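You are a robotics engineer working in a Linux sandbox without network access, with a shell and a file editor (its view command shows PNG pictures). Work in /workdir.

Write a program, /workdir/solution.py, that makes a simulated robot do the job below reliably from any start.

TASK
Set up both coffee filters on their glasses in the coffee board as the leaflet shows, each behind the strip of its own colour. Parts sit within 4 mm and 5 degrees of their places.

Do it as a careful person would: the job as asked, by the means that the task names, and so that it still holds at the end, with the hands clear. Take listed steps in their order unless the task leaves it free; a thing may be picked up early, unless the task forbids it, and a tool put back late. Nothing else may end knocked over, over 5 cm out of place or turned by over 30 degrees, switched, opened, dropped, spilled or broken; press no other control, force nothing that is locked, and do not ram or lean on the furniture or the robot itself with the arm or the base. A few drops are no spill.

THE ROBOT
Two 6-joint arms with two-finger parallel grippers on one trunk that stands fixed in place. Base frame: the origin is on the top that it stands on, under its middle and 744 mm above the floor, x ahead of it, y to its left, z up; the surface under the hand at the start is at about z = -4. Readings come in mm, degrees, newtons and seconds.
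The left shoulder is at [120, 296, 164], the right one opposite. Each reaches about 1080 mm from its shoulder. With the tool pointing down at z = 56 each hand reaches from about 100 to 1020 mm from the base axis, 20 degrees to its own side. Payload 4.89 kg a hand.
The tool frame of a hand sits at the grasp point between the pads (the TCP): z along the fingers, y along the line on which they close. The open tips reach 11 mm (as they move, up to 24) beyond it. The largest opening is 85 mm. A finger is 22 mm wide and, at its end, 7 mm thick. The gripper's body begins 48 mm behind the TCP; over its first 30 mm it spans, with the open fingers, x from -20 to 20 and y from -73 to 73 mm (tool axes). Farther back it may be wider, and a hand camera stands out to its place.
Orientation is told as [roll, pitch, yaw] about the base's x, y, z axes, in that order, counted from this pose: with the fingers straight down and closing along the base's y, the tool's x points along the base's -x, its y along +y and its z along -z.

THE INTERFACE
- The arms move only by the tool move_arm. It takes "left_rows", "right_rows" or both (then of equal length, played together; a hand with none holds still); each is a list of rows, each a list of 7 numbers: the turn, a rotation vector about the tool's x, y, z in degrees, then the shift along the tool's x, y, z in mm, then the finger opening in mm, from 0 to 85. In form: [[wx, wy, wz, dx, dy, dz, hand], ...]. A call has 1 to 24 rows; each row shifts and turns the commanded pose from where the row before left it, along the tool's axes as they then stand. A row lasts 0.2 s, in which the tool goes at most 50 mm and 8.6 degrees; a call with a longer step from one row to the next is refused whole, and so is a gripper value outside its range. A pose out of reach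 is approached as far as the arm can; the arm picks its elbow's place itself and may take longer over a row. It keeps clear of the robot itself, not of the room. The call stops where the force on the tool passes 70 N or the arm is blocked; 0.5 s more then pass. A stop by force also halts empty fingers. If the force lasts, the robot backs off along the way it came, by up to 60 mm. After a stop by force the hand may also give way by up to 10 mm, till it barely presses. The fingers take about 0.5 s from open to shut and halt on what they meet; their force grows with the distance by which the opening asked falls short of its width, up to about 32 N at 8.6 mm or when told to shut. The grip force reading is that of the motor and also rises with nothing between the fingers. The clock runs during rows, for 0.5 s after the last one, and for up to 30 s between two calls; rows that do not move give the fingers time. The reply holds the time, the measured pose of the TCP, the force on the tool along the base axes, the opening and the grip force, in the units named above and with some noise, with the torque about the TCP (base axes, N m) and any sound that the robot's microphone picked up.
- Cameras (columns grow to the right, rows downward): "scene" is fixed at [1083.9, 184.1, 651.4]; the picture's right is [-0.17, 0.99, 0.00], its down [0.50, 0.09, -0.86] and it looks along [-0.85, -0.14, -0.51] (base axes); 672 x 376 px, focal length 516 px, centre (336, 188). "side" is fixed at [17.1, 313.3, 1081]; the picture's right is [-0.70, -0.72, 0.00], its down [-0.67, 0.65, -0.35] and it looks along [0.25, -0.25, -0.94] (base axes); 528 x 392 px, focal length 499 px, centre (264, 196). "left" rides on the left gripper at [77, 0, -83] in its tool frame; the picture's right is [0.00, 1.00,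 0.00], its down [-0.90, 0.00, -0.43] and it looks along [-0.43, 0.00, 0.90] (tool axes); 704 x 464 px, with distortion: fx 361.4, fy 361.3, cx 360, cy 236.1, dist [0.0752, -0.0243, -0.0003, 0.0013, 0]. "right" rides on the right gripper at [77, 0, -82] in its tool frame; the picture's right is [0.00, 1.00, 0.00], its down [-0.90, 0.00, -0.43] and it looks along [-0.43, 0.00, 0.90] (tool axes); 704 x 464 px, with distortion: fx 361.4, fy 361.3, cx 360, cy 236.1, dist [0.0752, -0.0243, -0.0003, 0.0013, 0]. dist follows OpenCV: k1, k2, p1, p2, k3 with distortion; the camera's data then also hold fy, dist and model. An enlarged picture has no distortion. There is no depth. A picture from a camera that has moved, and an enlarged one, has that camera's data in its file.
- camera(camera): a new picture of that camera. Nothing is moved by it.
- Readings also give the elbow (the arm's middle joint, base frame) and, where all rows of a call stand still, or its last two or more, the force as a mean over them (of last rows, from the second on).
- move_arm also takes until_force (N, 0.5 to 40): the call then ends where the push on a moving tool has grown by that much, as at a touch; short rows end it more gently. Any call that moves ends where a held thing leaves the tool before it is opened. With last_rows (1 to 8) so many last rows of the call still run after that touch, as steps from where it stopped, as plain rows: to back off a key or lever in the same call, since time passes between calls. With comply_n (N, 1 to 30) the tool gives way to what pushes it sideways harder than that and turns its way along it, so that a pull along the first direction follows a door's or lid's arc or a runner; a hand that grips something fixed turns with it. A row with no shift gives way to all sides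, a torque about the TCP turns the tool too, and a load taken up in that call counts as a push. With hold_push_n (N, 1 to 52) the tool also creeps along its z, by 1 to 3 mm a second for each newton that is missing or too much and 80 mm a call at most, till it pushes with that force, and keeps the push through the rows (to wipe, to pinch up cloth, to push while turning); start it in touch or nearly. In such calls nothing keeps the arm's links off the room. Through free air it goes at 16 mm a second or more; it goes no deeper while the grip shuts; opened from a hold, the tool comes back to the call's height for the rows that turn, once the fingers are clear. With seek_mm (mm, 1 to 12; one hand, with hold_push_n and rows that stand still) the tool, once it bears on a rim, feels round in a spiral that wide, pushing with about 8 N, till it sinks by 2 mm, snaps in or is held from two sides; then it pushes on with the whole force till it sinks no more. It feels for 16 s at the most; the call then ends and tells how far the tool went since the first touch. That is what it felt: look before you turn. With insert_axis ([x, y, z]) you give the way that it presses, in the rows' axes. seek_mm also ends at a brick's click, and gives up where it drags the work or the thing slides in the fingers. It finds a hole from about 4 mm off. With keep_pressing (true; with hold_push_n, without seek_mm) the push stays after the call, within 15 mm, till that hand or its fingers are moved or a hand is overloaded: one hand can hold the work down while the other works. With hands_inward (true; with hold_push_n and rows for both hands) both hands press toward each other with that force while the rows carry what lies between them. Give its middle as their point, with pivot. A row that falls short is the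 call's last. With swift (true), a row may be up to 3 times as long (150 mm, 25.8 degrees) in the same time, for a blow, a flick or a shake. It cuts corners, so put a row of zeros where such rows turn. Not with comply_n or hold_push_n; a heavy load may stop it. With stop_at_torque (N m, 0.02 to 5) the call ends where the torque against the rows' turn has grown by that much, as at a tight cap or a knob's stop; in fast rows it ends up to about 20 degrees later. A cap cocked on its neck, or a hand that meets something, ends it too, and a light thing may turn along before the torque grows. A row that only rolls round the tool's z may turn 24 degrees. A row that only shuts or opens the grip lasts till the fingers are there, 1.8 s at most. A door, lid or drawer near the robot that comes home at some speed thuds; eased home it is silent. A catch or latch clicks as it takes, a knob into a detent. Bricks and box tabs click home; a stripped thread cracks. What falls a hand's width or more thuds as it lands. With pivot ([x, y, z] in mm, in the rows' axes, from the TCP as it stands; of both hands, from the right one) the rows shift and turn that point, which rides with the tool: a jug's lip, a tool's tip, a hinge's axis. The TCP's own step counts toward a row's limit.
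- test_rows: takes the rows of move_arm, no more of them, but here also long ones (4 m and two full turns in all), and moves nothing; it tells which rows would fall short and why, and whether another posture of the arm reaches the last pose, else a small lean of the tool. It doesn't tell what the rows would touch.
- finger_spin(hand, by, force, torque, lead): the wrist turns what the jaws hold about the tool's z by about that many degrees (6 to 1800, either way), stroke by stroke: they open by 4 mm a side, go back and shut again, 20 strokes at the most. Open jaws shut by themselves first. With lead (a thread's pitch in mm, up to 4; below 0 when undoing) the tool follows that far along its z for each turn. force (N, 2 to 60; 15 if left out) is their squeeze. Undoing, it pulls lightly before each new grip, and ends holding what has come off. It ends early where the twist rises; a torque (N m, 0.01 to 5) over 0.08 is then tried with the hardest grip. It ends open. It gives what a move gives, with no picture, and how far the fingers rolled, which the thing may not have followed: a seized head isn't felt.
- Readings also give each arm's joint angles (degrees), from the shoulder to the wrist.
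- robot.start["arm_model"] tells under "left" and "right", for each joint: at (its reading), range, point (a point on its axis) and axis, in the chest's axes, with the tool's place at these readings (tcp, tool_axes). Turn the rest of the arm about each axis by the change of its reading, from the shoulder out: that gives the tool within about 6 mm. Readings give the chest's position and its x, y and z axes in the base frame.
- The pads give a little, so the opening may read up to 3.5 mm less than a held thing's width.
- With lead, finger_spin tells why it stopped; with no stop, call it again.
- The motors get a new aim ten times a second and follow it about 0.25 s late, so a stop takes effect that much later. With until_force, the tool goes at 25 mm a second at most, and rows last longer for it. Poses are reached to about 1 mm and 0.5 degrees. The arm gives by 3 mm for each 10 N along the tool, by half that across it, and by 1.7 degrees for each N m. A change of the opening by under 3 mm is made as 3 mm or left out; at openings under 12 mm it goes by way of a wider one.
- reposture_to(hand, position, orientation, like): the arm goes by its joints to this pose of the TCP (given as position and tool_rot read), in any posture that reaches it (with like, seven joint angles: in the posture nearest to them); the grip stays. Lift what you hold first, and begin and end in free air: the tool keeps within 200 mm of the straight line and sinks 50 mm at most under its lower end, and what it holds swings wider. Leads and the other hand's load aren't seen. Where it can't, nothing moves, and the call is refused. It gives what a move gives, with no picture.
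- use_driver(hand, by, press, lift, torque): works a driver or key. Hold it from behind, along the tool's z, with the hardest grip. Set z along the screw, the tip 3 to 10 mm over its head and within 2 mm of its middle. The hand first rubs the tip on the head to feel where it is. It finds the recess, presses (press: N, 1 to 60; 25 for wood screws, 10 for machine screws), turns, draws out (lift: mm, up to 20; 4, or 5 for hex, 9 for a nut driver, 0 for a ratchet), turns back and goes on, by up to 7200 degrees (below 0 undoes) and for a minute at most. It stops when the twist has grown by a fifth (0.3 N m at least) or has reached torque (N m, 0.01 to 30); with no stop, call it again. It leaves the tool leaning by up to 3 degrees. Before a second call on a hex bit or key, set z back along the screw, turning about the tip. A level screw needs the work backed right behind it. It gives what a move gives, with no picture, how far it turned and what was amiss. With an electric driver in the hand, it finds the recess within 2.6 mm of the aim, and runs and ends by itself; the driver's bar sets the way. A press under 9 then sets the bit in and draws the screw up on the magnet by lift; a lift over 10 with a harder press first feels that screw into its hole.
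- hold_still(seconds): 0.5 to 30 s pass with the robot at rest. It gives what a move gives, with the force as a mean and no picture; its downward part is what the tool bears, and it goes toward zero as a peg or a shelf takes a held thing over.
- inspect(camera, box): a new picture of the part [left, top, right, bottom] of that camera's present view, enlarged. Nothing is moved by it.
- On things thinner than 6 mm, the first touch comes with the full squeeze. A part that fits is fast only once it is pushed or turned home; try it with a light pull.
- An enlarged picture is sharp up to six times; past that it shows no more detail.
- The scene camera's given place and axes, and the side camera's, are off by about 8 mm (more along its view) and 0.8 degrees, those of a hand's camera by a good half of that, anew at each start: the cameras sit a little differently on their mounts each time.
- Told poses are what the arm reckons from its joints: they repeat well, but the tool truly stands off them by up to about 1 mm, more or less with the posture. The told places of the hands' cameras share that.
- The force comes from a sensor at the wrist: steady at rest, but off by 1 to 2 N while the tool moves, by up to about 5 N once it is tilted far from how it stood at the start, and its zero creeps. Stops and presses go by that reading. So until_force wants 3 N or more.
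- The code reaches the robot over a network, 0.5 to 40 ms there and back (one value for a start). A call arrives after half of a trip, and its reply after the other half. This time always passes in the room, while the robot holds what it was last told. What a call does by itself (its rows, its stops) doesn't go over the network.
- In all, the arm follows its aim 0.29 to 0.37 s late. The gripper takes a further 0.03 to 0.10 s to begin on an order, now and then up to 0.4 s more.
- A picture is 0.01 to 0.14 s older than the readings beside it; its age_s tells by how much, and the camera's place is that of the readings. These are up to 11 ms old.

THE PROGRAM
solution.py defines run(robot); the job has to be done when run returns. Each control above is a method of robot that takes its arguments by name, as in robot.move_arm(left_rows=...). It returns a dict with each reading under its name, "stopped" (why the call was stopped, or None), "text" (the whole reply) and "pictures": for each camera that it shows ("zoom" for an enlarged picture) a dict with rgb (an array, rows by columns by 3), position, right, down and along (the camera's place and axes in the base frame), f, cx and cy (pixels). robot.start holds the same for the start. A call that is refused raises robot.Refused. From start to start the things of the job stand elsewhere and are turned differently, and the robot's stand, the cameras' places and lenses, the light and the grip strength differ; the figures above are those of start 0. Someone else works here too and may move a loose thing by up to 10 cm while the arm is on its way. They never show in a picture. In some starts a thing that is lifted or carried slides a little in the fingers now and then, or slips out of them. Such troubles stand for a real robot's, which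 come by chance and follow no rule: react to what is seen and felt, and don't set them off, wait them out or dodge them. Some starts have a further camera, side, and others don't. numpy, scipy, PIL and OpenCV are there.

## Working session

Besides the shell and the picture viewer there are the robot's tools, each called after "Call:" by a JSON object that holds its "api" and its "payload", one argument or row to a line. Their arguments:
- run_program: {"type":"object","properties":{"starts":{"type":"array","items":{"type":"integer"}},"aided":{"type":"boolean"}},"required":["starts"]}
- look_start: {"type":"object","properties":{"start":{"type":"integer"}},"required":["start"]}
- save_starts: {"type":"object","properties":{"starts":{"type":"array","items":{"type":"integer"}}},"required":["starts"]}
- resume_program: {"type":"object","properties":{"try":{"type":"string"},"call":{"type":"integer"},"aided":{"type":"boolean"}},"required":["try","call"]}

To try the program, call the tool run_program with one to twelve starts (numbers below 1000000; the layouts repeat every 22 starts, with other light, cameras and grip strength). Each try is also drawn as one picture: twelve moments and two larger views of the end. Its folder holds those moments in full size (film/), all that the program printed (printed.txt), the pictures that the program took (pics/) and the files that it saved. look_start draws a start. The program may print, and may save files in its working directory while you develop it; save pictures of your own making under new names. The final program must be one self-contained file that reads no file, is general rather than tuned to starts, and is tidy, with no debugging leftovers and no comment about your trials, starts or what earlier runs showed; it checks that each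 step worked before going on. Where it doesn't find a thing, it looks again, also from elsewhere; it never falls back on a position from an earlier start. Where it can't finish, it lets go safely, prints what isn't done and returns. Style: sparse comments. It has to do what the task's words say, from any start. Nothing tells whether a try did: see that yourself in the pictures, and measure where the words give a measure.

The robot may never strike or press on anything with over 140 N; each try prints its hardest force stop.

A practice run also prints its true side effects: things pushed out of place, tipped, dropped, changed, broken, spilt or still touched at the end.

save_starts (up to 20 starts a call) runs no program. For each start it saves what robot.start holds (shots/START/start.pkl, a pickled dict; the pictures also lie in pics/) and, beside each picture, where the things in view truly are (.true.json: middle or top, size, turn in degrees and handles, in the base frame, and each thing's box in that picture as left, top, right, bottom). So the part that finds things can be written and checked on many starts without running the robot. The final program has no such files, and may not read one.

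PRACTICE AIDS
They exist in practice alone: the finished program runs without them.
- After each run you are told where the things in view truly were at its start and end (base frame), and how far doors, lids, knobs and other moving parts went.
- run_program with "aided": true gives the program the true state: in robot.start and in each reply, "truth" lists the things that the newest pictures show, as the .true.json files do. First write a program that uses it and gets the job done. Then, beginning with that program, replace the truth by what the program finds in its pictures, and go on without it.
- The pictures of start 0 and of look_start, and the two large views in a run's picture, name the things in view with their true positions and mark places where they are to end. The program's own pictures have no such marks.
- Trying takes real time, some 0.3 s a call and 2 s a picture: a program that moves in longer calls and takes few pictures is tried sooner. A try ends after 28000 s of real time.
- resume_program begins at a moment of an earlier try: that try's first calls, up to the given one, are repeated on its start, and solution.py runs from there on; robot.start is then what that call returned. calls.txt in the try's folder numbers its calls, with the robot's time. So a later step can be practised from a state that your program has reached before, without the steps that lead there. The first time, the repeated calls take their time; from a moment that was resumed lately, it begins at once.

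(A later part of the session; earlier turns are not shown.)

```bash
cd /workdir; python3 -c "
import cv2,scipy,numpy;print(cv2.__version__,scipy.__version__,numpy.__version__)"
cat > tr.py <<'E'
import json,glob,pickle
def truth(s):
    out={}
    for f in glob.glob(f'/workdir/shots/{s}/pics/*.true.json'):
        for t in json.load(open(f))['things']:
            out[(t['name'],tuple(t['centre']))]=t
    return list(out.values())
def start(s): return pickle.load(open(f'/workdir/shots/{s}/start.pkl','rb'))
E
python3 -c "
from tr import *
for s in range(24):
    d=start(s)
    print(s,list(d['pictures']),d['left_position'],d['left_tool_rot'],d['right_position'],d['right_tool_rot'],d['pictures']['scene']['position'])
    for t in sorted(truth(s),key=lambda t:t['name']): print('   ',t['name'],t['centre'],t['size'],t['yaw'],t['tilt'],t['foot_top_z'],{k:v for k,v in t.items() if k not in ('name','centre','size','yaw','tilt','foot_top_z','box')} or '')
"
```

```text
4.12.0 1.16.1 2.3.5
0 ['scene', 'right', 'left', 'side'] [371.5, 420.7, 342.7] [0.0, 0.0, 0.0] [474.3, 7.5, 253.3] [0.0, 0.0, 0.0] [1083.9  184.1  651.4]
    coffee board [292.0, -54.0, 7.0] [250.0, 110.0, 22.0] -84.0 0 [-4.0, 18.0] 
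    coffee filter leaflet [587.0, 64.0, 128.0] [420.0, 193.0, 265.0] -98.0 0 [-4.0, 261.0] 
    coffee glass [368.0, 145.0, 33.0] [58.0, 58.0, 75.0] -76.0 0 [-4.0, 71.0] 
    coffee glass [383.0, -256.0, 33.0] [58.0, 58.0, 75.0] -69.0 0 [-4.0, 71.0] 
    gold filter chamber [483.0, -300.0, 23.0] [55.0, 55.0, 55.0] 77.0 0 [-4.0, 51.0] 
    gold filter lid [224.0, -287.0, 9.0] [59.0, 59.0, 27.0] 101.0 0 [-4.0, 23.0] 
    gold filter plate [211.0, 177.0, 6.0] [80.0, 80.0, 21.0] -83.0 0 [-4.0, 17.0] 
    gold filter press [102.0, 179.0, 12.0] [46.0, 46.0, 32.0] 83.0 0 [-4.0, 28.0] 
    silver filter chamber [356.0, 295.0, 23.0] [55.0, 55.0, 55.0] 79.0 0 [-4.0, 51.0] 
    silver filter lid [220.0, 442.0, 9.0] [59.0, 59.0, 27.0] 133.0 0 [-4.0, 23.0] 
    silver filter plate [242.0, -385.0, 6.0] [80.0, 80.0, 21.0] -151.0 0 [-4.0, 17.0] 
    silver filter press [138.0, -85.0, 12.0] [46.0, 46.0, 32.0] -169.0 0 [-4.0, 28.0] 
1 ['scene', 'right', 'left', 'side'] [388.3, 518.5, 336.5] [0.1, 0.0, -0.1] [388.0, 20.0, 337.9] [0.0, 0.0, -0.1] [  86.7 -706.4  726.8]
    coffee board [242.0, -19.0, 6.0] [250.0, 110.0, 22.0] -80.0 0 [-5.0, 17.0] 
    coffee filter leaflet [586.0, 53.0, 128.0] [420.0, 193.0, 265.0] -77.0 0 [-5.0, 261.0] 
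    coffee glass [249.0, 225.0, 33.0] [58.0, 58.0, 75.0] -47.0 0 [-5.0, 70.0] 
    coffee glass [431.0, -45.0, 33.0] [58.0, 58.0, 75.0] -57.0 0 [-5.0, 70.0] 
    gold filter chamber [516.0, -266.0, 23.0] [55.0, 55.0, 55.0] -153.0 0 [-5.0, 50.0] 
    gold filter lid [325.0, -324.0, 9.0] [59.0, 59.0, 27.0] -145.0 0 [-5.0, 22.0] 
    gold filter plate [376.0, 108.0, 6.0] [80.0, 80.0, 21.0] -110.0 0 [-5.0, 16.0] 
    gold filter press [93.0, 215.0, 11.0] [46.0, 46.0, 32.0] -162.0 0 [-5.0, 27.0] 
    silver filter chamber [395.0, 290.0, 23.0] [55.0, 55.0, 55.0] -64.0 0 [-5.0, 50.0] 
    silver filter lid [241.0, 327.0, 9.0] [59.0, 59.0, 27.0] 105.0 0 [-5.0, 22.0] 
    silver filter plate [135.0, -275.0, 6.0] [80.0, 80.0, 21.0] 121.0 0 [-5.0, 16.0] 
    silver filter press [399.0, -157.0, 11.0] [46.0, 46.0, 32.0] -19.0 0 [-5.0, 27.0] 
2 ['scene', 'right', 'left', 'side'] [332.1, 452.6, 278.8] [0.0, 0.0, 0.0] [466.8, 81.9, 322.5] [0.0, 0.0, -0.1] [ 150.3 -800.7  731.3]
    coffee board [297.0, -56.0, 4.0] [250.0, 110.0, 22.0] -81.0 0 [-7.0, 15.0] 
    coffee filter leaflet [628.0, 18.0, 126.0] [420.0, 193.0, 265.0] -85.0 0 [-7.0, 258.0] 
    coffee glass [281.0, 137.0, 31.0] [58.0, 58.0, 75.0] -57.0 0 [-7.0, 68.0] 
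    coffee glass [276.0, -275.0, 31.0] [58.0, 58.0, 75.0] 13.0 0 [-7.0, 68.0] 
    gold filter chamber [442.0, -89.0, 21.0] [55.0, 55.0, 55.0] 40.0 0 [-7.0, 48.0] 
    gold filter lid [371.0, -349.0, 7.0] [59.0, 59.0, 27.0] 97.0 0 [-7.0, 20.0] 
    gold filter plate [148.0, 150.0, 4.0] [80.0, 80.0, 21.0] -66.0 0 [-7.0, 14.0] 
    gold filter press [274.0, 302.0, 9.0] [46.0, 46.0, 32.0] 128.0 0 [-7.0, 25.0] 
    silver filter chamber [377.0, 170.0, 21.0] [55.0, 55.0, 55.0] -24.0 0 [-7.0, 48.0] 
    silver filter lid [236.0, 422.0, 7.0] [59.0, 59.0, 27.0] 80.0 0 [-7.0, 20.0] 
    silver filter plate [451.0, -212.0, 4.0] [80.0, 80.0, 21.0] 68.0 0 [-7.0, 14.0] 
    silver filter press [389.0, -453.0, 9.0] [46.0, 46.0, 32.0] 38.0 0 [-7.0, 25.0] 
3 ['scene', 'right', 'left', 'side'] [386.4, 407.0, 329.2] [0.1, 0.1, 0.0] [474.3, 18.9, 285.1] [0.0, -0.1, 0.0] [ 950.1  -53.6 1146.1]
    coffee board [195.0, -51.0, 6.0] [250.0, 110.0, 22.0] -104.0 0 [-5.0, 17.0] 
    coffee filter leaflet [522.0, -148.0, 127.0] [420.0, 193.0, 265.0] -110.0 0 [-5.0, 260.0] 
    coffee glass [395.0, 44.0, 32.0] [58.0, 58.0, 75.0] -97.0 0 [-5.0, 70.0] 
    coffee glass [229.0, -285.0, 32.0] [58.0, 58.0, 75.0] -1.0 0 [-5.0, 70.0] 
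    gold filter chamber [290.0, -197.0, 22.0] [55.0, 55.0, 55.0] 156.0 0 [-5.0, 50.0] 
    gold filter lid [128.0, -311.0, 8.0] [59.0, 59.0, 27.0] -154.0 0 [-5.0, 22.0] 
    gold filter plate [216.0, 357.0, 5.0] [80.0, 80.0, 21.0] 159.0 0 [-5.0, 16.0] 
    gold filter press [340.0, 199.0, 11.0] [46.0, 46.0, 32.0] 109.0 0 [-5.0, 27.0] 
    silver filter chamber [130.0, 218.0, 22.0] [55.0, 55.0, 55.0] -39.0 0 [-5.0, 50.0] 
    silver filter lid [15.0, 120.0, 8.0] [59.0, 59.0, 27.0] 72.0 0 [-5.0, 22.0] 
    silver filter plate [-45.0, -337.0, 5.0] [80.0, 80.0, 21.0] -13.0 0 [-5.0, 16.0] 
    silver filter press [204.0, -398.0, 11.0] [46.0, 46.0, 32.0] 74.0 0 [-5.0, 27.0] 
4 ['scene', 'right', 'left', 'side'] [424.7, 488.6, 302.6] [0.0, -0.1, -0.1] [472.7, 43.5, 264.7] [0.0, 0.0, -0.1] [ 432.7 -821.8  760. ]
    coffee board [254.0, -3.0, 10.0] [250.0, 110.0, 22.0] -84.0 0 [-1.0, 21.0] 
    coffee filter leaflet [573.0, 98.0, 132.0] [420.0, 193.0, 265.0] -85.0 0 [-1.0, 264.0] 
    coffee glass [364.0, 183.0, 37.0] [58.0, 58.0, 75.0] -118.0 0 [-1.0, 74.0] 
    coffee glass [443.0, -162.0, 37.0] [58.0, 58.0, 75.0] 99.0 0 [-1.0, 74.0] 
    gold filter chamber [421.0, -312.0, 27.0] [55.0, 55.0, 55.0] -2.0 0 [-1.0, 54.0] 
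    gold filter lid [382.0, -428.0, 13.0] [59.0, 59.0, 27.0] 32.0 0 [-1.0, 26.0] 
    gold filter plate [25.0, 240.0, 10.0] [80.0, 80.0, 21.0] 16.0 0 [-1.0, 20.0] 
    gold filter press [89.0, 145.0, 15.0] [46.0, 46.0, 32.0] 4.0 0 [-1.0, 31.0] 
    silver filter chamber [407.0, -50.0, 27.0] [55.0, 55.0, 55.0] -172.0 0 [-1.0, 54.0] 
    silver filter lid [222.0, 396.0, 13.0] [59.0, 59.0, 27.0] 36.0 0 [-1.0, 26.0] 
    silver filter plate [187.0, -279.0, 10.0] [80.0, 80.0, 21.0] 150.0 0 [-1.0, 20.0] 
    silver filter press [97.0, -78.0, 15.0] [46.0, 46.0, 32.0] -36.0 0 [-1.0, 31.0] 
5 ['scene', 'right', 'left', 'side'] [310.7, 467.3, 306.3] [0.0, 0.0, -0.1] [385.0, 51.3, 334.3] [0.0, 0.0, -0.1] [862.3 253.1 769. ]
    coffee board [201.0, -5.0, 4.0] [250.0, 110.0, 22.0] -94.0 0 [-7.0, 15.0] 
    coffee filter leaflet [551.0, -74.0, 126.0] [420.0, 193.0, 265.0] -94.0 0 [-7.0, 259.0] 
    coffee glass [340.0, 76.0, 31.0] [58.0, 58.0, 75.0] -133.0 0 [-7.0, 68.0] 
    coffee glass [260.0, -184.0, 31.0] [58.0, 58.0, 75.0] -98.0 0 [-7.0, 68.0] 
    gold filter chamber [355.0, -123.0, 21.0] [55.0, 55.0, 55.0] 108.0 0 [-7.0, 48.0] 
    gold filter lid [231.0, -413.0, 7.0] [59.0, 59.0, 27.0] -130.0 0 [-7.0, 20.0] 
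    gold filter plate [194.0, 425.0, 4.0] [80.0, 80.0, 21.0] -48.0 0 [-7.0, 14.0] 
    gold filter press [413.0, 219.0, 9.0] [46.0, 46.0, 32.0] -142.0 0 [-7.0, 25.0] 
    silver filter chamber [103.0, 212.0, 21.0] [55.0, 55.0, 55.0] -175.0 0 [-7.0, 48.0] 
    silver filter lid [440.0, 347.0, 7.0] [59.0, 59.0, 27.0] -40.0 0 [-7.0, 20.0] 
    silver filter plate [97.0, -253.0, 4.0] [80.0, 80.0, 21.0] 135.0 0 [-7.0, 14.0] 
    silver filter press [1.0, -122.0, 9.0] [46.0, 46.0, 32.0] -157.0 0 [-7.0, 25.0] 
6 ['scene', 'right', 'left', 'side'] [322.0, 349.1, 237.4] [-0.1, -0.1, 0.0] [474.7, -15.1, 339.2] [0.1, -0.1, 0.1] [ 207.6 -782.3  865. ]
    coffee board [270.0, -109.0, 5.0] [250.0, 110.0, 22.0] -91.0 0 [-6.0, 16.0] 
    coffee filter leaflet [595.0, -176.0, 127.0] [420.0, 193.0, 265.0] -92.0 0 [-6.0, 259.0] 
    coffee glass [338.0, 118.0, 32.0] [58.0, 58.0, 75.0] 32.0 0 [-6.0, 69.0] 
    coffee glass [286.0, -319.0, 32.0] [58.0, 58.0, 75.0] 119.0 0 [-6.0, 69.0] 
    gold filter chamber [418.0, -328.0, 22.0] [55.0, 55.0, 55.0] -115.0 0 [-6.0, 49.0] 
    gold filter lid [294.0, -501.0, 8.0] [59.0, 59.0, 27.0] -144.0 0 [-6.0, 21.0] 
    gold filter plate [149.0, 120.0, 5.0] [80.0, 80.0, 21.0] 10.0 0 [-6.0, 15.0] 
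    gold filter press [453.0, 300.0, 10.0] [46.0, 46.0, 32.0] -83.0 0 [-6.0, 26.0] 
    silver filter chamber [466.0, 145.0, 22.0] [55.0, 55.0, 55.0] 174.0 0 [-6.0, 49.0] 
    silver filter lid [273.0, 287.0, 8.0] [59.0, 59.0, 27.0] -156.0 0 [-6.0, 21.0] 
    silver filter plate [165.0, -520.0, 5.0] [80.0, 80.0, 21.0] 31.0 0 [-6.0, 15.0] 
    silver filter press [170.0, -338.0, 10.0] [46.0, 46.0, 32.0] -176.0 0 [-6.0, 26.0] 
7 ['scene', 'right', 'left', 'side'] [390.5, 402.8, 277.9] [0.0, 0.0, 0.0] [386.2, 38.4, 304.9] [0.0, 0.0, 0.0] [  77.6 -883.3  659.8]
    coffee board [277.0, -41.0, 2.0] [250.0, 110.0, 22.0] -93.0 0 [-9.0, 13.0] 
    coffee filter leaflet [531.0, -79.0, 124.0] [420.0, 193.0, 265.0] -79.0 0 [-9.0, 257.0] 
    coffee glass [294.0, 152.0, 29.0] [58.0, 58.0, 75.0] -115.0 0 [-9.0, 66.0] 
    coffee glass [317.0, -235.0, 29.0] [58.0, 58.0, 75.0] -105.0 0 [-9.0, 66.0] 
    gold filter chamber [318.0, -500.0, 19.0] [55.0, 55.0, 55.0] -94.0 0 [-9.0, 46.0] 
    gold filter lid [158.0, -203.0, 5.0] [59.0, 59.0, 27.0] -90.0 0 [-9.0, 18.0] 
    gold filter plate [298.0, 308.0, 2.0] [80.0, 80.0, 21.0] 155.0 0 [-9.0, 12.0] 
    gold filter press [174.0, 213.0, 7.0] [46.0, 46.0, 32.0] 26.0 0 [-9.0, 23.0] 
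    silver filter chamber [457.0, 238.0, 19.0] [55.0, 55.0, 55.0] 126.0 0 [-9.0, 46.0] 
    silver filter lid [99.0, 26.0, 5.0] [59.0, 59.0, 27.0] 161.0 0 [-9.0, 18.0] 
    silver filter plate [186.0, -297.0, 2.0] [80.0, 80.0, 21.0] -11.0 0 [-9.0, 12.0] 
    silver filter press [129.0, -81.0, 7.0] [46.0, 46.0, 32.0] -13.0 0 [-9.0, 23.0] 
8 ['scene', 'right', 'left', 'side'] [389.2, 405.2, 271.7] [0.0, -0.1, 0.0] [653.4, -282.1, 271.3] [0.0, 0.0, 0.1] [1047.7   -2.4  828.3]
    coffee filter leaflet [634.0, 49.0, 132.0] [420.0, 193.0, 265.0] -89.0 0 [-1.0, 265.0] 
    coffee glass [363.0, 110.0, 37.0] [58.0, 58.0, 75.0] -91.0 0 [-1.0, 74.0] 
    coffee glass [366.0, -278.0, 37.0] [58.0, 58.0, 75.0] -94.0 0 [-1.0, 74.0] 
    gold filter chamber [424.0, -97.0, 27.0] [55.0, 55.0, 55.0] -179.0 0 [-1.0, 54.0] 
    gold filter lid [189.0, -290.0, 13.0] [59.0, 59.0, 27.0] 61.0 0 [-1.0, 26.0] 
    gold filter plate [231.0, 134.0, 10.0] [80.0, 80.0, 21.0] -117.0 0 [-1.0, 20.0] 
    gold filter press [462.0, -3.0, 15.0] [46.0, 46.0, 32.0] 111.0 0 [-1.0, 31.0] 
    silver filter chamber [192.0, 414.0, 27.0] [55.0, 55.0, 55.0] 38.0 0 [-1.0, 54.0] 
    silver filter lid [420.0, 272.0, 13.0] [59.0, 59.0, 27.0] 39.0 0 [-1.0, 26.0] 
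    silver filter plate [333.0, -403.0, 10.0] [80.0, 80.0, 21.0] -19.0 0 [-1.0, 20.0] 
    silver filter press [156.0, -140.0, 15.0] [46.0, 46.0, 32.0] 17.0 0 [-1.0, 31.0] 
9 ['scene', 'right', 'left', 'side'] [381.3, 411.3, 313.0] [0.0, -0.1, 0.1] [386.0, 40.8, 342.9] [0.0, 0.0, 0.1] [842.9 -83.2 823.5]
    coffee board [187.0, -32.0, 10.0] [250.0, 110.0, 22.0] -102.0 0 [-1.0, 21.0] 
    coffee filter leaflet [535.0, -116.0, 132.0] [420.0, 193.0, 265.0] -103.0 0 [-1.0, 265.0] 
    coffee glass [241.0, 176.0, 37.0] [58.0, 58.0, 75.0] -139.0 0 [-1.0, 74.0] 
    coffee glass [270.0, -254.0, 37.0] [58.0, 58.0, 75.0] 173.0 0 [-1.0, 74.0] 
    gold filter chamber [182.0, -321.0, 27.0] [55.0, 55.0, 55.0] -177.0 0 [-1.0, 54.0] 
    gold filter lid [186.0, -221.0, 13.0] [59.0, 59.0, 27.0] 151.0 0 [-1.0, 26.0] 
    gold filter plate [334.0, 12.0, 10.0] [80.0, 80.0, 21.0] -28.0 0 [-1.0, 20.0] 
    gold filter press [90.0, 283.0, 15.0] [46.0, 46.0, 32.0] 96.0 0 [-1.0, 31.0] 
    silver filter chamber [276.0, 421.0, 27.0] [55.0, 55.0, 55.0] -50.0 0 [-1.0, 54.0] 
    silver filter lid [373.0, 318.0, 13.0] [59.0, 59.0, 27.0] 168.0 0 [-1.0, 26.0] 
    silver filter plate [-106.0, -249.0, 10.0] [80.0, 80.0, 21.0] -151.0 0 [-1.0, 20.0] 
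    silver filter press [67.0, -266.0, 15.0] [46.0, 46.0, 32.0] 175.0 0 [-1.0, 31.0] 
10 ['scene', 'right', 'left', 'side'] [372.7, 419.4, 261.2] [0.0, 0.0, 0.0] [473.5, 39.2, 295.4] [0.1, 0.0, 0.0] [ 920.7 -219.9  724.9]
    coffee board [168.0, -42.0, 2.0] [250.0, 110.0, 22.0] -102.0 0 [-9.0, 13.0] 
    coffee filter leaflet [520.0, -83.0, 124.0] [420.0, 193.0, 265.0] -103.0 0 [-9.0, 257.0] 
    coffee glass [308.0, 6.0, 29.0] [58.0, 58.0, 75.0] -106.0 0 [-9.0, 66.0] 
    coffee glass [279.0, -249.0, 29.0] [58.0, 58.0, 75.0] -87.0 0 [-9.0, 66.0] 
    gold filter chamber [263.0, -142.0, 19.0] [55.0, 55.0, 55.0] 72.0 0 [-9.0, 46.0] 
    gold filter lid [127.0, -232.0, 5.0] [59.0, 59.0, 27.0] 123.0 0 [-9.0, 18.0] 
    gold filter plate [236.0, 227.0, 2.0] [80.0, 80.0, 21.0] 165.0 0 [-9.0, 12.0] 
    gold filter press [309.0, 108.0, 7.0] [46.0, 46.0, 32.0] -3.0 0 [-9.0, 23.0] 
    silver filter chamber [418.0, 178.0, 19.0] [55.0, 55.0, 55.0] -86.0 0 [-9.0, 46.0] 
    silver filter lid [246.0, 333.0, 5.0] [59.0, 59.0, 27.0] -31.0 0 [-9.0, 18.0] 
    silver filter plate [251.0, -385.0, 2.0] [80.0, 80.0, 21.0] 10.0 0 [-9.0, 12.0] 
    silver filter press [-52.0, -275.0, 7.0] [46.0, 46.0, 32.0] 6.0 0 [-9.0, 23.0] 
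11 ['scene', 'right', 'left', 'side'] [383.9, -58.9, 291.9] [0.0, 0.0, -0.1] [383.6, -578.9, 279.7] [-0.1, 0.2, 0.0] [ 646.1 -520.5  968. ]
    coffee board [176.0, -66.0, 2.0] [250.0, 110.0, 22.0] 95.0 0 [-9.0, 13.0] 
    coffee glass [170.0, -257.0, 29.0] [58.0, 58.0, 75.0] 15.0 0 [-9.0, 66.0] 
    coffee glass [2.0, 105.0, 29.0] [58.0, 58.0, 75.0] 76.0 0 [-9.0, 66.0] 
    gold filter chamber [166.0, 169.0, 19.0] [55.0, 55.0, 55.0] 153.0 0 [-9.0, 46.0] 
    gold filter lid [356.0, 61.0, 5.0] [59.0, 59.0, 27.0] 120.0 0 [-9.0, 18.0] 
    gold filter plate [27.0, -103.0, 2.0] [80.0, 80.0, 21.0] 85.0 0 [-9.0, 12.0] 
    gold filter press [200.0, -345.0, 7.0] [46.0, 46.0, 32.0] -143.0 0 [-9.0, 23.0] 
    silver filter chamber [405.0, -206.0, 19.0] [55.0, 55.0, 55.0] 96.0 0 [-9.0, 46.0] 
    silver filter lid [413.0, -399.0, 5.0] [59.0, 59.0, 27.0] -77.0 0 [-9.0, 18.0] 
    silver filter plate [323.0, 258.0, 2.0] [80.0, 80.0, 21.0] -147.0 0 [-9.0, 12.0] 
    silver filter press [194.0, 383.0, 7.0] [46.0, 46.0, 32.0] -103.0 0 [-9.0, 23.0] 
12 ['scene', 'right', 'left', 'side'] [435.3, 576.6, 265.7] [0.0, 0.0, 0.0] [474.6, 8.2, 323.5] [0.0, 0.0, 0.0] [ 148.  -806.9  691.4]
    coffee board [255.0, 111.0, 5.0] [250.0, 110.0, 22.0] -80.0 0 [-6.0, 16.0] 
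    coffee filter leaflet [582.0, 222.0, 127.0] [420.0, 193.0, 265.0] -78.0 0 [-6.0, 260.0] 
    coffee glass [230.0, 358.0, 32.0] [58.0, 58.0, 75.0] -97.0 0 [-6.0, 69.0] 
    coffee glass [459.0, -32.0, 32.0] [58.0, 58.0, 75.0] -111.0 0 [-6.0, 69.0] 
    gold filter chamber [479.0, -164.0, 22.0] [55.0, 55.0, 55.0] 63.0 0 [-6.0, 49.0] 
    gold filter lid [354.0, -314.0, 8.0] [59.0, 59.0, 27.0] -155.0 0 [-6.0, 21.0] 
    gold filter plate [34.0, 218.0, 5.0] [80.0, 80.0, 21.0] -115.0 0 [-6.0, 15.0] 
    gold filter press [256.0, 511.0, 10.0] [46.0, 46.0, 32.0] -67.0 0 [-6.0, 26.0] 
    silver filter chamber [324.0, 337.0, 22.0] [55.0, 55.0, 55.0] -91.0 0 [-6.0, 49.0] 
    silver filter lid [390.0, 242.0, 8.0] [59.0, 59.0, 27.0] 117.0 0 [-6.0, 21.0] 
    silver filter plate [264.0, -199.0, 5.0] [80.0, 80.0, 21.0] 40.0 0 [-6.0, 15.0] 
    silver filter press [88.0, -22.0, 10.0] [46.0, 46.0, 32.0] -74.0 0 [-6.0, 26.0] 
13 ['scene', 'right', 'left', 'side'] [147.5, 664.6, 339.5] [0.1, 0.1, 0.1] [386.6, 34.9, 331.1] [0.0, 0.0, 0.0] [ 952.9 -206.9  670. ]
    coffee board [271.0, 134.0, 3.0] [250.0, 110.0, 22.0] -89.0 0 [-8.0, 14.0] 
    coffee filter leaflet [618.0, 243.0, 125.0] [420.0, 193.0, 265.0] -90.0 0 [-8.0, 258.0] 
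    coffee glass [369.0, 350.0, 30.0] [58.0, 58.0, 75.0] -89.0 0 [-8.0, 67.0] 
    coffee glass [286.0, -85.0, 30.0] [58.0, 58.0, 75.0] -72.0 0 [-8.0, 67.0] 
    gold filter chamber [405.0, -165.0, 20.0] [55.0, 55.0, 55.0] -101.0 0 [-8.0, 47.0] 
    gold filter lid [314.0, -240.0, 6.0] [59.0, 59.0, 27.0] -100.0 0 [-8.0, 19.0] 
    gold filter plate [258.0, 456.0, 3.0] [80.0, 80.0, 21.0] 59.0 0 [-8.0, 13.0] 
    gold filter press [181.0, 623.0, 8.0] [46.0, 46.0, 32.0] 28.0 0 [-8.0, 24.0] 
    silver filter chamber [227.0, 328.0, 20.0] [55.0, 55.0, 55.0] 116.0 0 [-8.0, 47.0] 
    silver filter lid [462.0, 297.0, 6.0] [59.0, 59.0, 27.0] -78.0 0 [-8.0, 19.0] 
    silver filter plate [417.0, 61.0, 3.0] [80.0, 80.0, 21.0] -64.0 0 [-8.0, 13.0] 
    silver filter press [389.0, 191.0, 8.0] [46.0, 46.0, 32.0] 72.0 0 [-8.0, 24.0] 
14 ['scene', 'right', 'left', 'side'] [381.8, 523.2, 347.2] [0.1, 0.0, 0.1] [474.3, 20.1, 274.8] [0.1, -0.1, 0.0] [922.   -4.4 892. ]
    coffee board [236.0, 10.0, 8.0] [250.0, 110.0, 22.0] -78.0 0 [-3.0, 19.0] 
    coffee filter leaflet [576.0, 59.0, 129.0] [420.0, 193.0, 265.0] -81.0 0 [-3.0, 262.0] 
    coffee glass [239.0, 195.0, 34.0] [58.0, 58.0, 75.0] -64.0 0 [-3.0, 72.0] 
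    coffee glass [311.0, -166.0, 34.0] [58.0, 58.0, 75.0] -92.0 0 [-3.0, 72.0] 
    gold filter chamber [215.0, -222.0, 24.0] [55.0, 55.0, 55.0] -162.0 0 [-3.0, 52.0] 
    gold filter lid [328.0, -426.0, 10.0] [59.0, 59.0, 27.0] -112.0 0 [-3.0, 24.0] 
    gold filter plate [11.0, 161.0, 7.0] [80.0, 80.0, 21.0] 93.0 0 [-3.0, 18.0] 
    gold filter press [352.0, 141.0, 13.0] [46.0, 46.0, 32.0] 74.0 0 [-3.0, 29.0] 
    silver filter chamber [331.0, 232.0, 24.0] [55.0, 55.0, 55.0] 137.0 0 [-3.0, 52.0] 
    silver filter lid [234.0, 400.0, 10.0] [59.0, 59.0, 27.0] 54.0 0 [-3.0, 24.0] 
    silver filter plate [446.0, -208.0, 7.0] [80.0, 80.0, 21.0] 115.0 0 [-3.0, 18.0] 
    silver filter press [400.0, 58.0, 13.0] [46.0, 46.0, 32.0] 134.0 0 [-3.0, 29.0] 
15 ['scene', 'right', 'left', 'side'] [504.6, 368.9, 293.7] [0.0, 0.0, 0.1] [554.4, -85.5, 327.1] [0.2, 0.0, -0.1] [ 505.3 -782.1  756. ]
    coffee board [299.0, -54.0, 8.0] [250.0, 110.0, 22.0] -84.0 0 [-3.0, 19.0] 
    coffee filter leaflet [600.0, -41.0, 130.0] [420.0, 193.0, 265.0] -86.0 0 [-3.0, 263.0] 
    coffee glass [253.0, 118.0, 35.0] [58.0, 58.0, 75.0] -72.0 0 [-3.0, 72.0] 
    coffee glass [399.0, -252.0, 35.0] [58.0, 58.0, 75.0] -67.0 0 [-3.0, 72.0] 
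    gold filter chamber [218.0, -249.0, 25.0] [55.0, 55.0, 55.0] -17.0 0 [-3.0, 52.0] 
    gold filter lid [509.0, -391.0, 11.0] [59.0, 59.0, 27.0] 20.0 0 [-3.0, 24.0] 
    gold filter plate [266.0, 219.0, 8.0] [80.0, 80.0, 21.0] 89.0 0 [-3.0, 18.0] 
    gold filter press [424.0, -147.0, 13.0] [46.0, 46.0, 32.0] -64.0 0 [-3.0, 29.0] 
    silver filter chamber [137.0, 12.0, 25.0] [55.0, 55.0, 55.0] -170.0 0 [-3.0, 52.0] 
    silver filter lid [424.0, 276.0, 11.0] [59.0, 59.0, 27.0] -83.0 0 [-3.0, 24.0] 
    silver filter plate [313.0, -371.0, 8.0] [80.0, 80.0, 21.0] 8.0 0 [-3.0, 18.0] 
    silver filter press [410.0, 100.0, 13.0] [46.0, 46.0, 32.0] -99.0 0 [-3.0, 29.0] 
16 ['scene', 'right', 'left', 'side'] [459.8, 321.7, 239.9] [-0.1, 0.0, 0.1] [474.6, -10.2, 330.7] [-0.1, 0.0, 0.0] [ 690.8 -584.5  788.9]
    coffee board [252.0, -108.0, 4.0] [250.0, 110.0, 22.0] -91.0 0 [-7.0, 15.0] 
    coffee filter leaflet [604.0, -106.0, 126.0] [420.0, 193.0, 265.0] -91.0 0 [-7.0, 259.0] 
    coffee glass [239.0, 108.0, 31.0] [58.0, 58.0, 75.0] -128.0 0 [-7.0, 68.0] 
    coffee glass [404.0, -303.0, 31.0] [58.0, 58.0, 75.0] -60.0 0 [-7.0, 68.0] 
    gold filter chamber [307.0, -340.0, 21.0] [55.0, 55.0, 55.0] -130.0 0 [-7.0, 48.0] 
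    gold filter lid [310.0, -473.0, 7.0] [59.0, 59.0, 27.0] 176.0 0 [-7.0, 20.0] 
    gold filter plate [386.0, -140.0, 4.0] [80.0, 80.0, 21.0] 159.0 0 [-7.0, 14.0] 
    gold filter press [204.0, 260.0, 9.0] [46.0, 46.0, 32.0] 6.0 0 [-7.0, 25.0] 
    silver filter chamber [389.0, 129.0, 21.0] [55.0, 55.0, 55.0] 8.0 0 [-7.0, 48.0] 
    silver filter lid [85.0, 194.0, 7.0] [59.0, 59.0, 27.0] 7.0 0 [-7.0, 20.0] 
    silver filter plate [51.0, -157.0, 4.0] [80.0, 80.0, 21.0] 23.0 0 [-7.0, 14.0] 
    silver filter press [36.0, -287.0, 9.0] [46.0, 46.0, 32.0] 77.0 0 [-7.0, 25.0] 
17 ['scene', 'right', 'left', 'side'] [309.6, 468.4, 258.2] [0.0, 0.0, 0.0] [383.0, 64.1, 300.6] [0.0, 0.0, 0.0] [ 522.1 -834.8  669. ]
    coffee board [244.0, -39.0, 3.0] [250.0, 110.0, 22.0] -94.0 0 [-8.0, 14.0] 
    coffee filter leaflet [568.0, -126.0, 124.0] [420.0, 193.0, 265.0] -85.0 0 [-8.0, 257.0] 
    coffee glass [300.0, 150.0, 29.0] [58.0, 58.0, 75.0] 129.0 0 [-8.0, 67.0] 
    coffee glass [316.0, -250.0, 29.0] [58.0, 58.0, 75.0] -89.0 0 [-8.0, 67.0] 
    gold filter chamber [65.0, -111.0, 19.0] [55.0, 55.0, 55.0] 56.0 0 [-8.0, 47.0] 
    gold filter lid [254.0, -520.0, 5.0] [59.0, 59.0, 27.0] 42.0 0 [-8.0, 19.0] 
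    gold filter plate [49.0, 166.0, 2.0] [80.0, 80.0, 21.0] -171.0 0 [-8.0, 13.0] 
    gold filter press [169.0, 260.0, 8.0] [46.0, 46.0, 32.0] -102.0 0 [-8.0, 24.0] 
    silver filter chamber [326.0, 269.0, 19.0] [55.0, 55.0, 55.0] 89.0 0 [-8.0, 47.0] 
    silver filter lid [193.0, 141.0, 5.0] [59.0, 59.0, 27.0] 177.0 0 [-8.0, 19.0] 
    silver filter plate [211.0, -370.0, 2.0] [80.0, 80.0, 21.0] -122.0 0 [-8.0, 13.0] 
    silver filter press [353.0, -143.0, 8.0] [46.0, 46.0, 32.0] -79.0 0 [-8.0, 24.0] 
18 ['scene', 'right', 'left', 'side'] [376.6, 529.7, 315.7] [0.0, 0.0, 0.0] [467.2, 82.6, 242.4] [0.0, 0.0, 0.0] [648.  558.4 917.6]
    coffee board [267.0, 238.0, 4.0] [250.0, 110.0, 22.0] -145.0 0 [-7.0, 15.0] 
    coffee filter leaflet [454.0, -6.0, 126.0] [420.0, 193.0, 265.0] -147.0 0 [-7.0, 258.0] 
    coffee glass [447.0, 216.0, 30.0] [58.0, 58.0, 75.0] 180.0 0 [-7.0, 68.0] 
    coffee glass [224.0, 71.0, 30.0] [58.0, 58.0, 75.0] -131.0 0 [-7.0, 68.0] 
    gold filter chamber [-181.0, 40.0, 20.0] [55.0, 55.0, 55.0] 117.0 0 [-7.0, 48.0] 
    gold filter lid [105.0, -24.0, 6.0] [59.0, 59.0, 27.0] 38.0 0 [-7.0, 20.0] 
    gold filter plate [387.0, 408.0, 3.0] [80.0, 80.0, 21.0] 157.0 0 [-7.0, 14.0] 
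    gold filter press [493.0, 339.0, 9.0] [46.0, 46.0, 32.0] 58.0 0 [-7.0, 25.0] 
    silver filter chamber [516.0, 467.0, 20.0] [55.0, 55.0, 55.0] -149.0 0 [-7.0, 48.0] 
    silver filter lid [617.0, 240.0, 6.0] [59.0, 59.0, 27.0] 100.0 0 [-7.0, 20.0] 
    silver filter plate [-45.0, 106.0, 3.0] [80.0, 80.0, 21.0] 46.0 0 [-7.0, 14.0] 
    silver filter press [113.0, 140.0, 9.0] [46.0, 46.0, 32.0] -72.0 0 [-7.0, 25.0] 
19 ['scene', 'right', 'left', 'side'] [479.4, 291.4, 268.3] [0.0, 0.0, -0.1] [394.2, -661.4, 373.7] [-0.1, 0.1, 0.0] [846.6 -48.  948.5]
    coffee filter leaflet [606.0, -98.0, 130.0] [420.0, 193.0, 265.0] -94.0 0 [-3.0, 262.0] 
    coffee glass [366.0, 108.0, 34.0] [58.0, 58.0, 75.0] 123.0 0 [-3.0, 72.0] 
    coffee glass [410.0, -246.0, 34.0] [58.0, 58.0, 75.0] -97.0 0 [-3.0, 72.0] 
    gold filter chamber [158.0, -581.0, 24.0] [55.0, 55.0, 55.0] -138.0 0 [-3.0, 52.0] 
    gold filter lid [400.0, -515.0, 10.0] [59.0, 59.0, 27.0] -123.0 0 [-3.0, 24.0] 
    gold filter plate [135.0, 72.0, 7.0] [80.0, 80.0, 21.0] 47.0 0 [-3.0, 18.0] 
    gold filter press [143.0, -84.0, 13.0] [46.0, 46.0, 32.0] -67.0 0 [-3.0, 29.0] 
    silver filter chamber [396.0, -48.0, 24.0] [55.0, 55.0, 55.0] -35.0 0 [-3.0, 52.0] 
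    silver filter lid [169.0, 210.0, 10.0] [59.0, 59.0, 27.0] -82.0 0 [-3.0, 24.0] 
    silver filter plate [64.0, -276.0, 7.0] [80.0, 80.0, 21.0] 101.0 0 [-3.0, 18.0] 
    silver filter press [284.0, -417.0, 13.0] [46.0, 46.0, 32.0] -149.0 0 [-3.0, 29.0] 
20 ['scene', 'right', 'left', 'side'] [410.5, 382.4, 340.7] [0.0, 0.0, 0.0] [553.6, -91.1, 260.4] [0.1, 0.0, 0.0] [-106.2  -28.4  829.3]
    coffee board [217.0, -78.0, 3.0] [250.0, 110.0, 22.0] -104.0 0 [-8.0, 14.0] 
    coffee filter leaflet [522.0, -214.0, 125.0] [420.0, 193.0, 265.0] -104.0 0 [-8.0, 257.0] 
    coffee glass [281.0, 122.0, 30.0] [58.0, 58.0, 75.0] 37.0 0 [-8.0, 67.0] 
    coffee glass [121.0, -274.0, 30.0] [58.0, 58.0, 75.0] 75.0 0 [-8.0, 67.0] 
    gold filter chamber [363.0, -141.0, 20.0] [55.0, 55.0, 55.0] -117.0 0 [-8.0, 47.0] 
    gold filter lid [313.0, -316.0, 6.0] [59.0, 59.0, 27.0] -154.0 0 [-8.0, 19.0] 
    gold filter plate [507.0, 229.0, 3.0] [80.0, 80.0, 21.0] -33.0 0 [-8.0, 13.0] 
    gold filter press [131.0, 99.0, 8.0] [46.0, 46.0, 32.0] -63.0 0 [-8.0, 24.0] 
    silver filter chamber [387.0, 28.0, 20.0] [55.0, 55.0, 55.0] -117.0 0 [-8.0, 47.0] 
    silver filter lid [316.0, 225.0, 6.0] [59.0, 59.0, 27.0] -19.0 0 [-8.0, 19.0] 
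    silver filter plate [126.0, -583.0, 3.0] [80.0, 80.0, 21.0] 42.0 0 [-8.0, 13.0] 
    silver filter press [310.0, -410.0, 8.0] [46.0, 46.0, 32.0] -41.0 0 [-8.0, 24.0] 
21 ['scene', 'right', 'left', 'side'] [410.9, 381.0, 267.4] [0.0, 0.1, -0.1] [560.4, -32.2, 307.6] [0.2, 0.0, 0.0] [ 462.5 -841.8  620.3]
    coffee board [267.0, -56.0, 10.0] [250.0, 110.0, 22.0] -93.0 0 [-1.0, 21.0] 
    coffee filter leaflet [575.0, -71.0, 132.0] [420.0, 193.0, 265.0] -102.0 0 [-1.0, 265.0] 
    coffee glass [322.0, 123.0, 37.0] [58.0, 58.0, 75.0] -99.0 0 [-1.0, 74.0] 
    coffee glass [229.0, -319.0, 37.0] [58.0, 58.0, 75.0] -117.0 0 [-1.0, 74.0] 
    gold filter chamber [357.0, -324.0, 27.0] [55.0, 55.0, 55.0] 114.0 0 [-1.0, 54.0] 
    gold filter lid [227.0, -470.0, 13.0] [59.0, 59.0, 27.0] 27.0 0 [-1.0, 26.0] 
    gold filter plate [391.0, 30.0, 10.0] [80.0, 80.0, 21.0] -5.0 0 [-1.0, 20.0] 
    gold filter press [151.0, 280.0, 15.0] [46.0, 46.0, 32.0] -123.0 0 [-1.0, 31.0] 
    silver filter chamber [207.0, 157.0, 27.0] [55.0, 55.0, 55.0] 58.0 0 [-1.0, 54.0] 
    silver filter lid [131.0, 24.0, 13.0] [59.0, 59.0, 27.0] -151.0 0 [-1.0, 26.0] 
    silver filter plate [110.0, -220.0, 10.0] [80.0, 80.0, 21.0] -40.0 0 [-1.0, 20.0] 
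    silver filter press [147.0, -99.0, 15.0] [46.0, 46.0, 32.0] -146.0 0 [-1.0, 31.0] 
22 ['scene', 'right', 'left', 'side'] [333.9, 451.0, 295.8] [0.0, 0.0, 0.0] [473.8, 25.0, 288.7] [0.0, 0.0, 0.0] [-95.5  -6.  832.2]
    coffee board [292.0, -54.0, 7.0] [250.0, 110.0, 22.0] -84.0 0 [-4.0, 18.0] 
    coffee filter leaflet [587.0, 64.0, 128.0] [420.0, 193.0, 265.0] -98.0 0 [-4.0, 261.0] 
    coffee glass [368.0, 145.0, 33.0] [58.0, 58.0, 75.0] -76.0 0 [-4.0, 71.0] 
    coffee glass [383.0, -256.0, 33.0] [58.0, 58.0, 75.0] -69.0 0 [-4.0, 71.0] 
    gold filter chamber [483.0, -300.0, 23.0] [55.0, 55.0, 55.0] 77.0 0 [-4.0, 51.0] 
    gold filter lid [224.0, -287.0, 9.0] [59.0, 59.0, 27.0] 101.0 0 [-4.0, 23.0] 
    gold filter plate [211.0, 177.0, 6.0] [80.0, 80.0, 21.0] -83.0 0 [-4.0, 17.0] 
    gold filter press [102.0, 179.0, 12.0] [46.0, 46.0, 32.0] 83.0 0 [-4.0, 28.0] 
    silver filter chamber [356.0, 295.0, 23.0] [55.0, 55.0, 55.0] 79.0 0 [-4.0, 51.0] 
    silver filter lid [220.0, 442.0, 9.0] [59.0, 59.0, 27.0] 133.0 0 [-4.0, 23.0] 
    silver filter plate [242.0, -385.0, 6.0] [80.0, 80.0, 21.0] -151.0 0 [-4.0, 17.0] 
    silver filter press [138.0, -85.0, 12.0] [46.0, 46.0, 32.0] -169.0 0 [-4.0, 28.0] 
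23 ['scene', 'right', 'left', 'side'] [373.1, 509.7, 336.4] [0.0, 0.0, -0.1] [474.1, 23.5, 245.9] [0.0, 0.0, -0.1] [866.4 130.2 874.8]
    coffee board [242.0, -19.0, 6.0] [250.0, 110.0, 22.0] -80.0 0 [-5.0, 17.0] 
    coffee filter leaflet [586.0, 53.0, 128.0] [420.0, 193.0, 265.0] -77.0 0 [-5.0, 261.0] 
    coffee glass [249.0, 225.0, 33.0] [58.0, 58.0, 75.0] -47.0 0 [-5.0, 70.0] 
    coffee glass [431.0, -45.0, 33.0] [58.0, 58.0, 75.0] -57.0 0 [-5.0, 70.0] 
    gold filter chamber [516.0, -266.0, 23.0] [55.0, 55.0, 55.0] -153.0 0 [-5.0, 50.0] 
    gold filter lid [325.0, -324.0, 9.0] [59.0, 59.0, 27.0] -145.0 0 [-5.0, 22.0] 
    gold filter plate [376.0, 108.0, 6.0] [80.0, 80.0, 21.0] -110.0 0 [-5.0, 16.0] 
    gold filter press [93.0, 215.0, 11.0] [46.0, 46.0, 32.0] -162.0 0 [-5.0, 27.0] 
    silver filter chamber [395.0, 290.0, 23.0] [55.0, 55.0, 55.0] -64.0 0 [-5.0, 50.0] 
    silver filter lid [241.0, 327.0, 9.0] [59.0, 59.0, 27.0] 105.0 0 [-5.0, 22.0] 
    silver filter plate [135.0, -275.0, 6.0] [80.0, 80.0, 21.0] 121.0 0 [-5.0, 16.0] 
    silver filter press [399.0, -157.0, 11.0] [46.0, 46.0, 32.0] -19.0 0 [-5.0, 27.0] 
```

```bash
cd /workdir; mkdir -p v; cat > mont.py <<'E'
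import cv2,numpy as np
from tr import *
def mont(ims,cols,w,h,labels=None):
    rows=(len(ims)+cols-1)//cols
    M=np.zeros((rows*h,cols*w,3),np.uint8)
    for i,im in enumerate(ims):
        s=min(w/im.shape[1],h/im.shape[0])
        r=cv2.resize(im,None,fx=s,fy=s,interpolation=cv2.INTER_AREA if s<1 else cv2.INTER_CUBIC)[:h,:w]
        y,x=i//cols*h,i%cols*w
        M[y:y+r.shape[0],x:x+r.shape[1]]=r
        if labels: cv2.putText(M,str(labels[i]),(x+3,y+18),0,0.6,(0,255,255),2)
    return M
if __name__=='__main__':
  for cam in ['scene','side']:
    for k in range(2):
        ss=list(range(k*12,k*12+12))
        ims=[start(s)['pictures'][cam]['rgb'][:,:,::-1] for s in ss]
        cv2.imwrite(f'v/{cam}{k}.png',mont(ims,3,ims[0].shape[1],ims[0].shape[0],ss))
E
python3 mont.py; python3 -c "
from tr import *
for s in range(40):
    d=start(s)
    print(s,[(c,p['rgb'].shape[:2],p['f']) for c,p in d['pictures'].items()], d['pictures']['left'].get('dist'))
"
```

```text
0 [('scene', (376, 672), 516.5), ('right', (464, 704), 361.4), ('left', (464, 704), 361.4), ('side', (392, 528), 498.7)] [ 0.0752 -0.0243 -0.0003  0.0013  0.    ]
1 [('scene', (376, 672), 484.7), ('right', (464, 704), 361.4), ('left', (464, 704), 361.4), ('side', (392, 528), 513.8)] [ 0.0752 -0.0243 -0.0003  0.0013  0.    ]
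2 [('scene', (376, 672), 435.5), ('right', (464, 704), 361.4), ('left', (464, 704), 361.4), ('side', (392, 528), 538.5)] [ 0.0752 -0.0243 -0.0003  0.0013  0.    ]
3 [('scene', (376, 672), 516.5), ('right', (464, 704), 361.4), ('left', (464, 704), 361.4), ('side', (392, 528), 417.5)] [ 0.0752 -0.0243 -0.0003  0.0013  0.    ]
4 [('scene', (376, 672), 428.8), ('right', (464, 704), 361.4), ('left', (464, 704), 361.4), ('side', (392, 528), 359.0)] [ 0.0752 -0.0243 -0.0003  0.0013  0.    ]
5 [('scene', (376, 672), 439.2), ('right', (464, 704), 361.4), ('left', (464, 704), 361.4), ('side', (392, 528), 408.9)] [ 0.0752 -0.0243 -0.0003  0.0013  0.    ]
6 [('scene', (376, 672), 360.4), ('right', (464, 704), 361.4), ('left', (464, 704), 361.4), ('side', (392, 528), 538.5)] [ 0.0752 -0.0243 -0.0003  0.0013  0.    ]
7 [('scene', (376, 672), 396.5), ('right', (464, 704), 361.4), ('left', (464, 704), 361.4), ('side', (392, 528), 443.2)] [ 0.0752 -0.0243 -0.0003  0.0013  0.    ]
8 [('scene', (376, 672), 516.5), ('right', (464, 704), 361.4), ('left', (464, 704), 361.4), ('side', (392, 528), 484.7)] [ 0.0752 -0.0243 -0.0003  0.0013  0.    ]
9 [('scene', (376, 672), 493.4), ('right', (464, 704), 361.4), ('left', (464, 704), 361.4), ('side', (392, 528), 385.0)] [ 0.0752 -0.0243 -0.0003  0.0013  0.    ]
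10 [('scene', (376, 672), 516.5), ('right', (464, 704), 361.4), ('left', (464, 704), 361.4), ('side', (392, 528), 538.5)] [ 0.0752 -0.0243 -0.0003  0.0013  0.    ]
11 [('scene', (376, 672), 397.8), ('right', (464, 704), 361.4), ('left', (464, 704), 361.4), ('side', (392, 528), 486.3)] [ 0.0752 -0.0243 -0.0003  0.0013  0.    ]
12 [('scene', (376, 672), 476.3), ('right', (464, 704), 361.4), ('left', (464, 704), 361.4), ('side', (392, 528), 517.4)] [ 0.0752 -0.0243 -0.0003  0.0013  0.    ]
13 [('scene', (376, 672), 457.0), ('right', (464, 704), 361.4), ('left', (464, 704), 361.4), ('side', (392, 528), 536.2)] [ 0.0752 -0.0243 -0.0003  0.0013  0.    ]
14 [('scene', (376, 672), 435.9), ('right', (464, 704), 361.4), ('left', (464, 704), 361.4), ('side', (392, 528), 538.5)] [ 0.0752 -0.0243 -0.0003  0.0013  0.    ]
15 [('scene', (376, 672), 402.1), ('right', (464, 704), 361.4), ('left', (464, 704), 361.4), ('side', (392, 528), 538.5)] [ 0.0752 -0.0243 -0.0003  0.0013  0.    ]
16 [('scene', (376, 672), 408.5), ('right', (464, 704), 361.4), ('left', (464, 704), 361.4), ('side', (392, 528), 520.3)] [ 0.0752 -0.0243 -0.0003  0.0013  0.    ]
17 [('scene', (376, 672), 370.1), ('right', (464, 704), 361.4), ('left', (464, 704), 361.4), ('side', (392, 528), 487.1)] [ 0.0752 -0.0243 -0.0003  0.0013  0.    ]
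18 [('scene', (376, 672), 410.2), ('right', (464, 704), 361.4), ('left', (464, 704), 361.4), ('side', (392, 528), 538.5)] [ 0.0752 -0.0243 -0.0003  0.0013  0.    ]
19 [('scene', (376, 672), 459.8), ('right', (464, 704), 361.4), ('left', (464, 704), 361.4), ('side', (392, 528), 538.5)] [ 0.0752 -0.0243 -0.0003  0.0013  0.    ]
20 [('scene', (376, 672), 240.9), ('right', (464, 704), 361.4), ('left', (464, 704), 361.4), ('side', (392, 528), 427.8)] [ 0.0752 -0.0243 -0.0003  0.0013  0.    ]
21 [('scene', (376, 672), 407.2), ('right', (464, 704), 361.4), ('left', (464, 704), 361.4), ('side', (392, 528), 453.5)] [ 0.0752 -0.0243 -0.0003  0.0013  0.    ]
22 [('scene', (376, 672), 292.4), ('right', (464, 704), 361.4), ('left', (464, 704), 361.4), ('side', (392, 528), 538.5)] [ 0.0752 -0.0243 -0.0003  0.0013  0.    ]
23 [('scene', (376, 672), 458.8), ('right', (464, 704), 361.4), ('left', (464, 704), 361.4), ('side', (392, 528), 524.7)] [ 0.0752 -0.0243 -0.0003  0.0013  0.    ]
24 [('scene', (376, 672), 516.5), ('right', (464, 704), 361.4), ('left', (464, 704), 361.4), ('side', (392, 528), 538.5)] [ 0.0752 -0.0243 -0.0003  0.0013  0.    ]
25 [('scene', (376, 672), 516.5), ('right', (464, 704), 361.4), ('left', (464, 704), 361.4), ('side', (392, 528), 379.2)] [ 0.0752 -0.0243 -0.0003  0.0013  0.    ]
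26 [('scene', (376, 672), 516.5), ('right', (464, 704), 361.4), ('left', (464, 704), 361.4), ('side', (392, 528), 396.1)] [ 0.0752 -0.0243 -0.0003  0.0013  0.    ]
27 [('scene', (376, 672), 393.3), ('right', (464, 704), 361.4), ('left', (464, 704), 361.4), ('side', (392, 528), 538.5)] [ 0.0752 -0.0243 -0.0003  0.0013  0.    ]
28 [('scene', (376, 672), 454.3), ('right', (464, 704), 361.4), ('left', (464, 704), 361.4), ('side', (392, 528), 322.4)] [ 0.0752 -0.0243 -0.0003  0.0013  0.    ]
29 [('scene', (376, 672), 407.7), ('right', (464, 704), 361.4), ('left', (464, 704), 361.4), ('side', (392, 528), 538.5)] [ 0.0752 -0.0243 -0.0003  0.0013  0.    ]
30 [('scene', (376, 672), 516.5), ('right', (464, 704), 361.4), ('left', (464, 704), 361.4), ('side', (392, 528), 491.0)] [ 0.0752 -0.0243 -0.0003  0.0013  0.    ]
31 [('scene', (376, 672), 516.5), ('right', (464, 704), 361.4), ('left', (464, 704), 361.4), ('side', (392, 528), 511.8)] [ 0.0752 -0.0243 -0.0003  0.0013  0.    ]
32 [('scene', (376, 672), 516.5), ('right', (464, 704), 361.4), ('left', (464, 704), 361.4), ('side', (392, 528), 439.0)] [ 0.0752 -0.0243 -0.0003  0.0013  0.    ]
33 [('scene', (376, 672), 516.5), ('right', (464, 704), 361.4), ('left', (464, 704), 361.4), ('side', (392, 528), 538.5)] [ 0.0752 -0.0243 -0.0003  0.0013  0.    ]
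34 [('scene', (376, 672), 480.7), ('right', (464, 704), 361.4), ('left', (464, 704), 361.4), ('side', (392, 528), 538.5)] [ 0.0752 -0.0243 -0.0003  0.0013  0.    ]
35 [('scene', (376, 672), 516.5), ('right', (464, 704), 361.4), ('left', (464, 704), 361.4), ('side', (392, 528), 538.5)] [ 0.0752 -0.0243 -0.0003  0.0013  0.    ]
36 [('scene', (376, 672), 516.0), ('right', (464, 704), 361.4), ('left', (464, 704), 361.4), ('side', (392, 528), 538.5)] [ 0.0752 -0.0243 -0.0003  0.0013  0.    ]
37 [('scene', (376, 672), 489.8), ('right', (464, 704), 361.4), ('left', (464, 704), 361.4), ('side', (392, 528), 460.2)] [ 0.0752 -0.0243 -0.0003  0.0013  0.    ]
38 [('scene', (376, 672), 466.0), ('right', (464, 704), 361.4), ('left', (464, 704), 361.4), ('side', (392, 528), 538.5)] [ 0.0752 -0.0243 -0.0003  0.0013  0.    ]
39 [('scene', (376, 672), 363.2), ('right', (464, 704), 361.4), ('left', (464, 704), 361.4), ('side', (392, 528), 538.5)] [ 0.0752 -0.0243 -0.0003  0.0013  0.    ]
```

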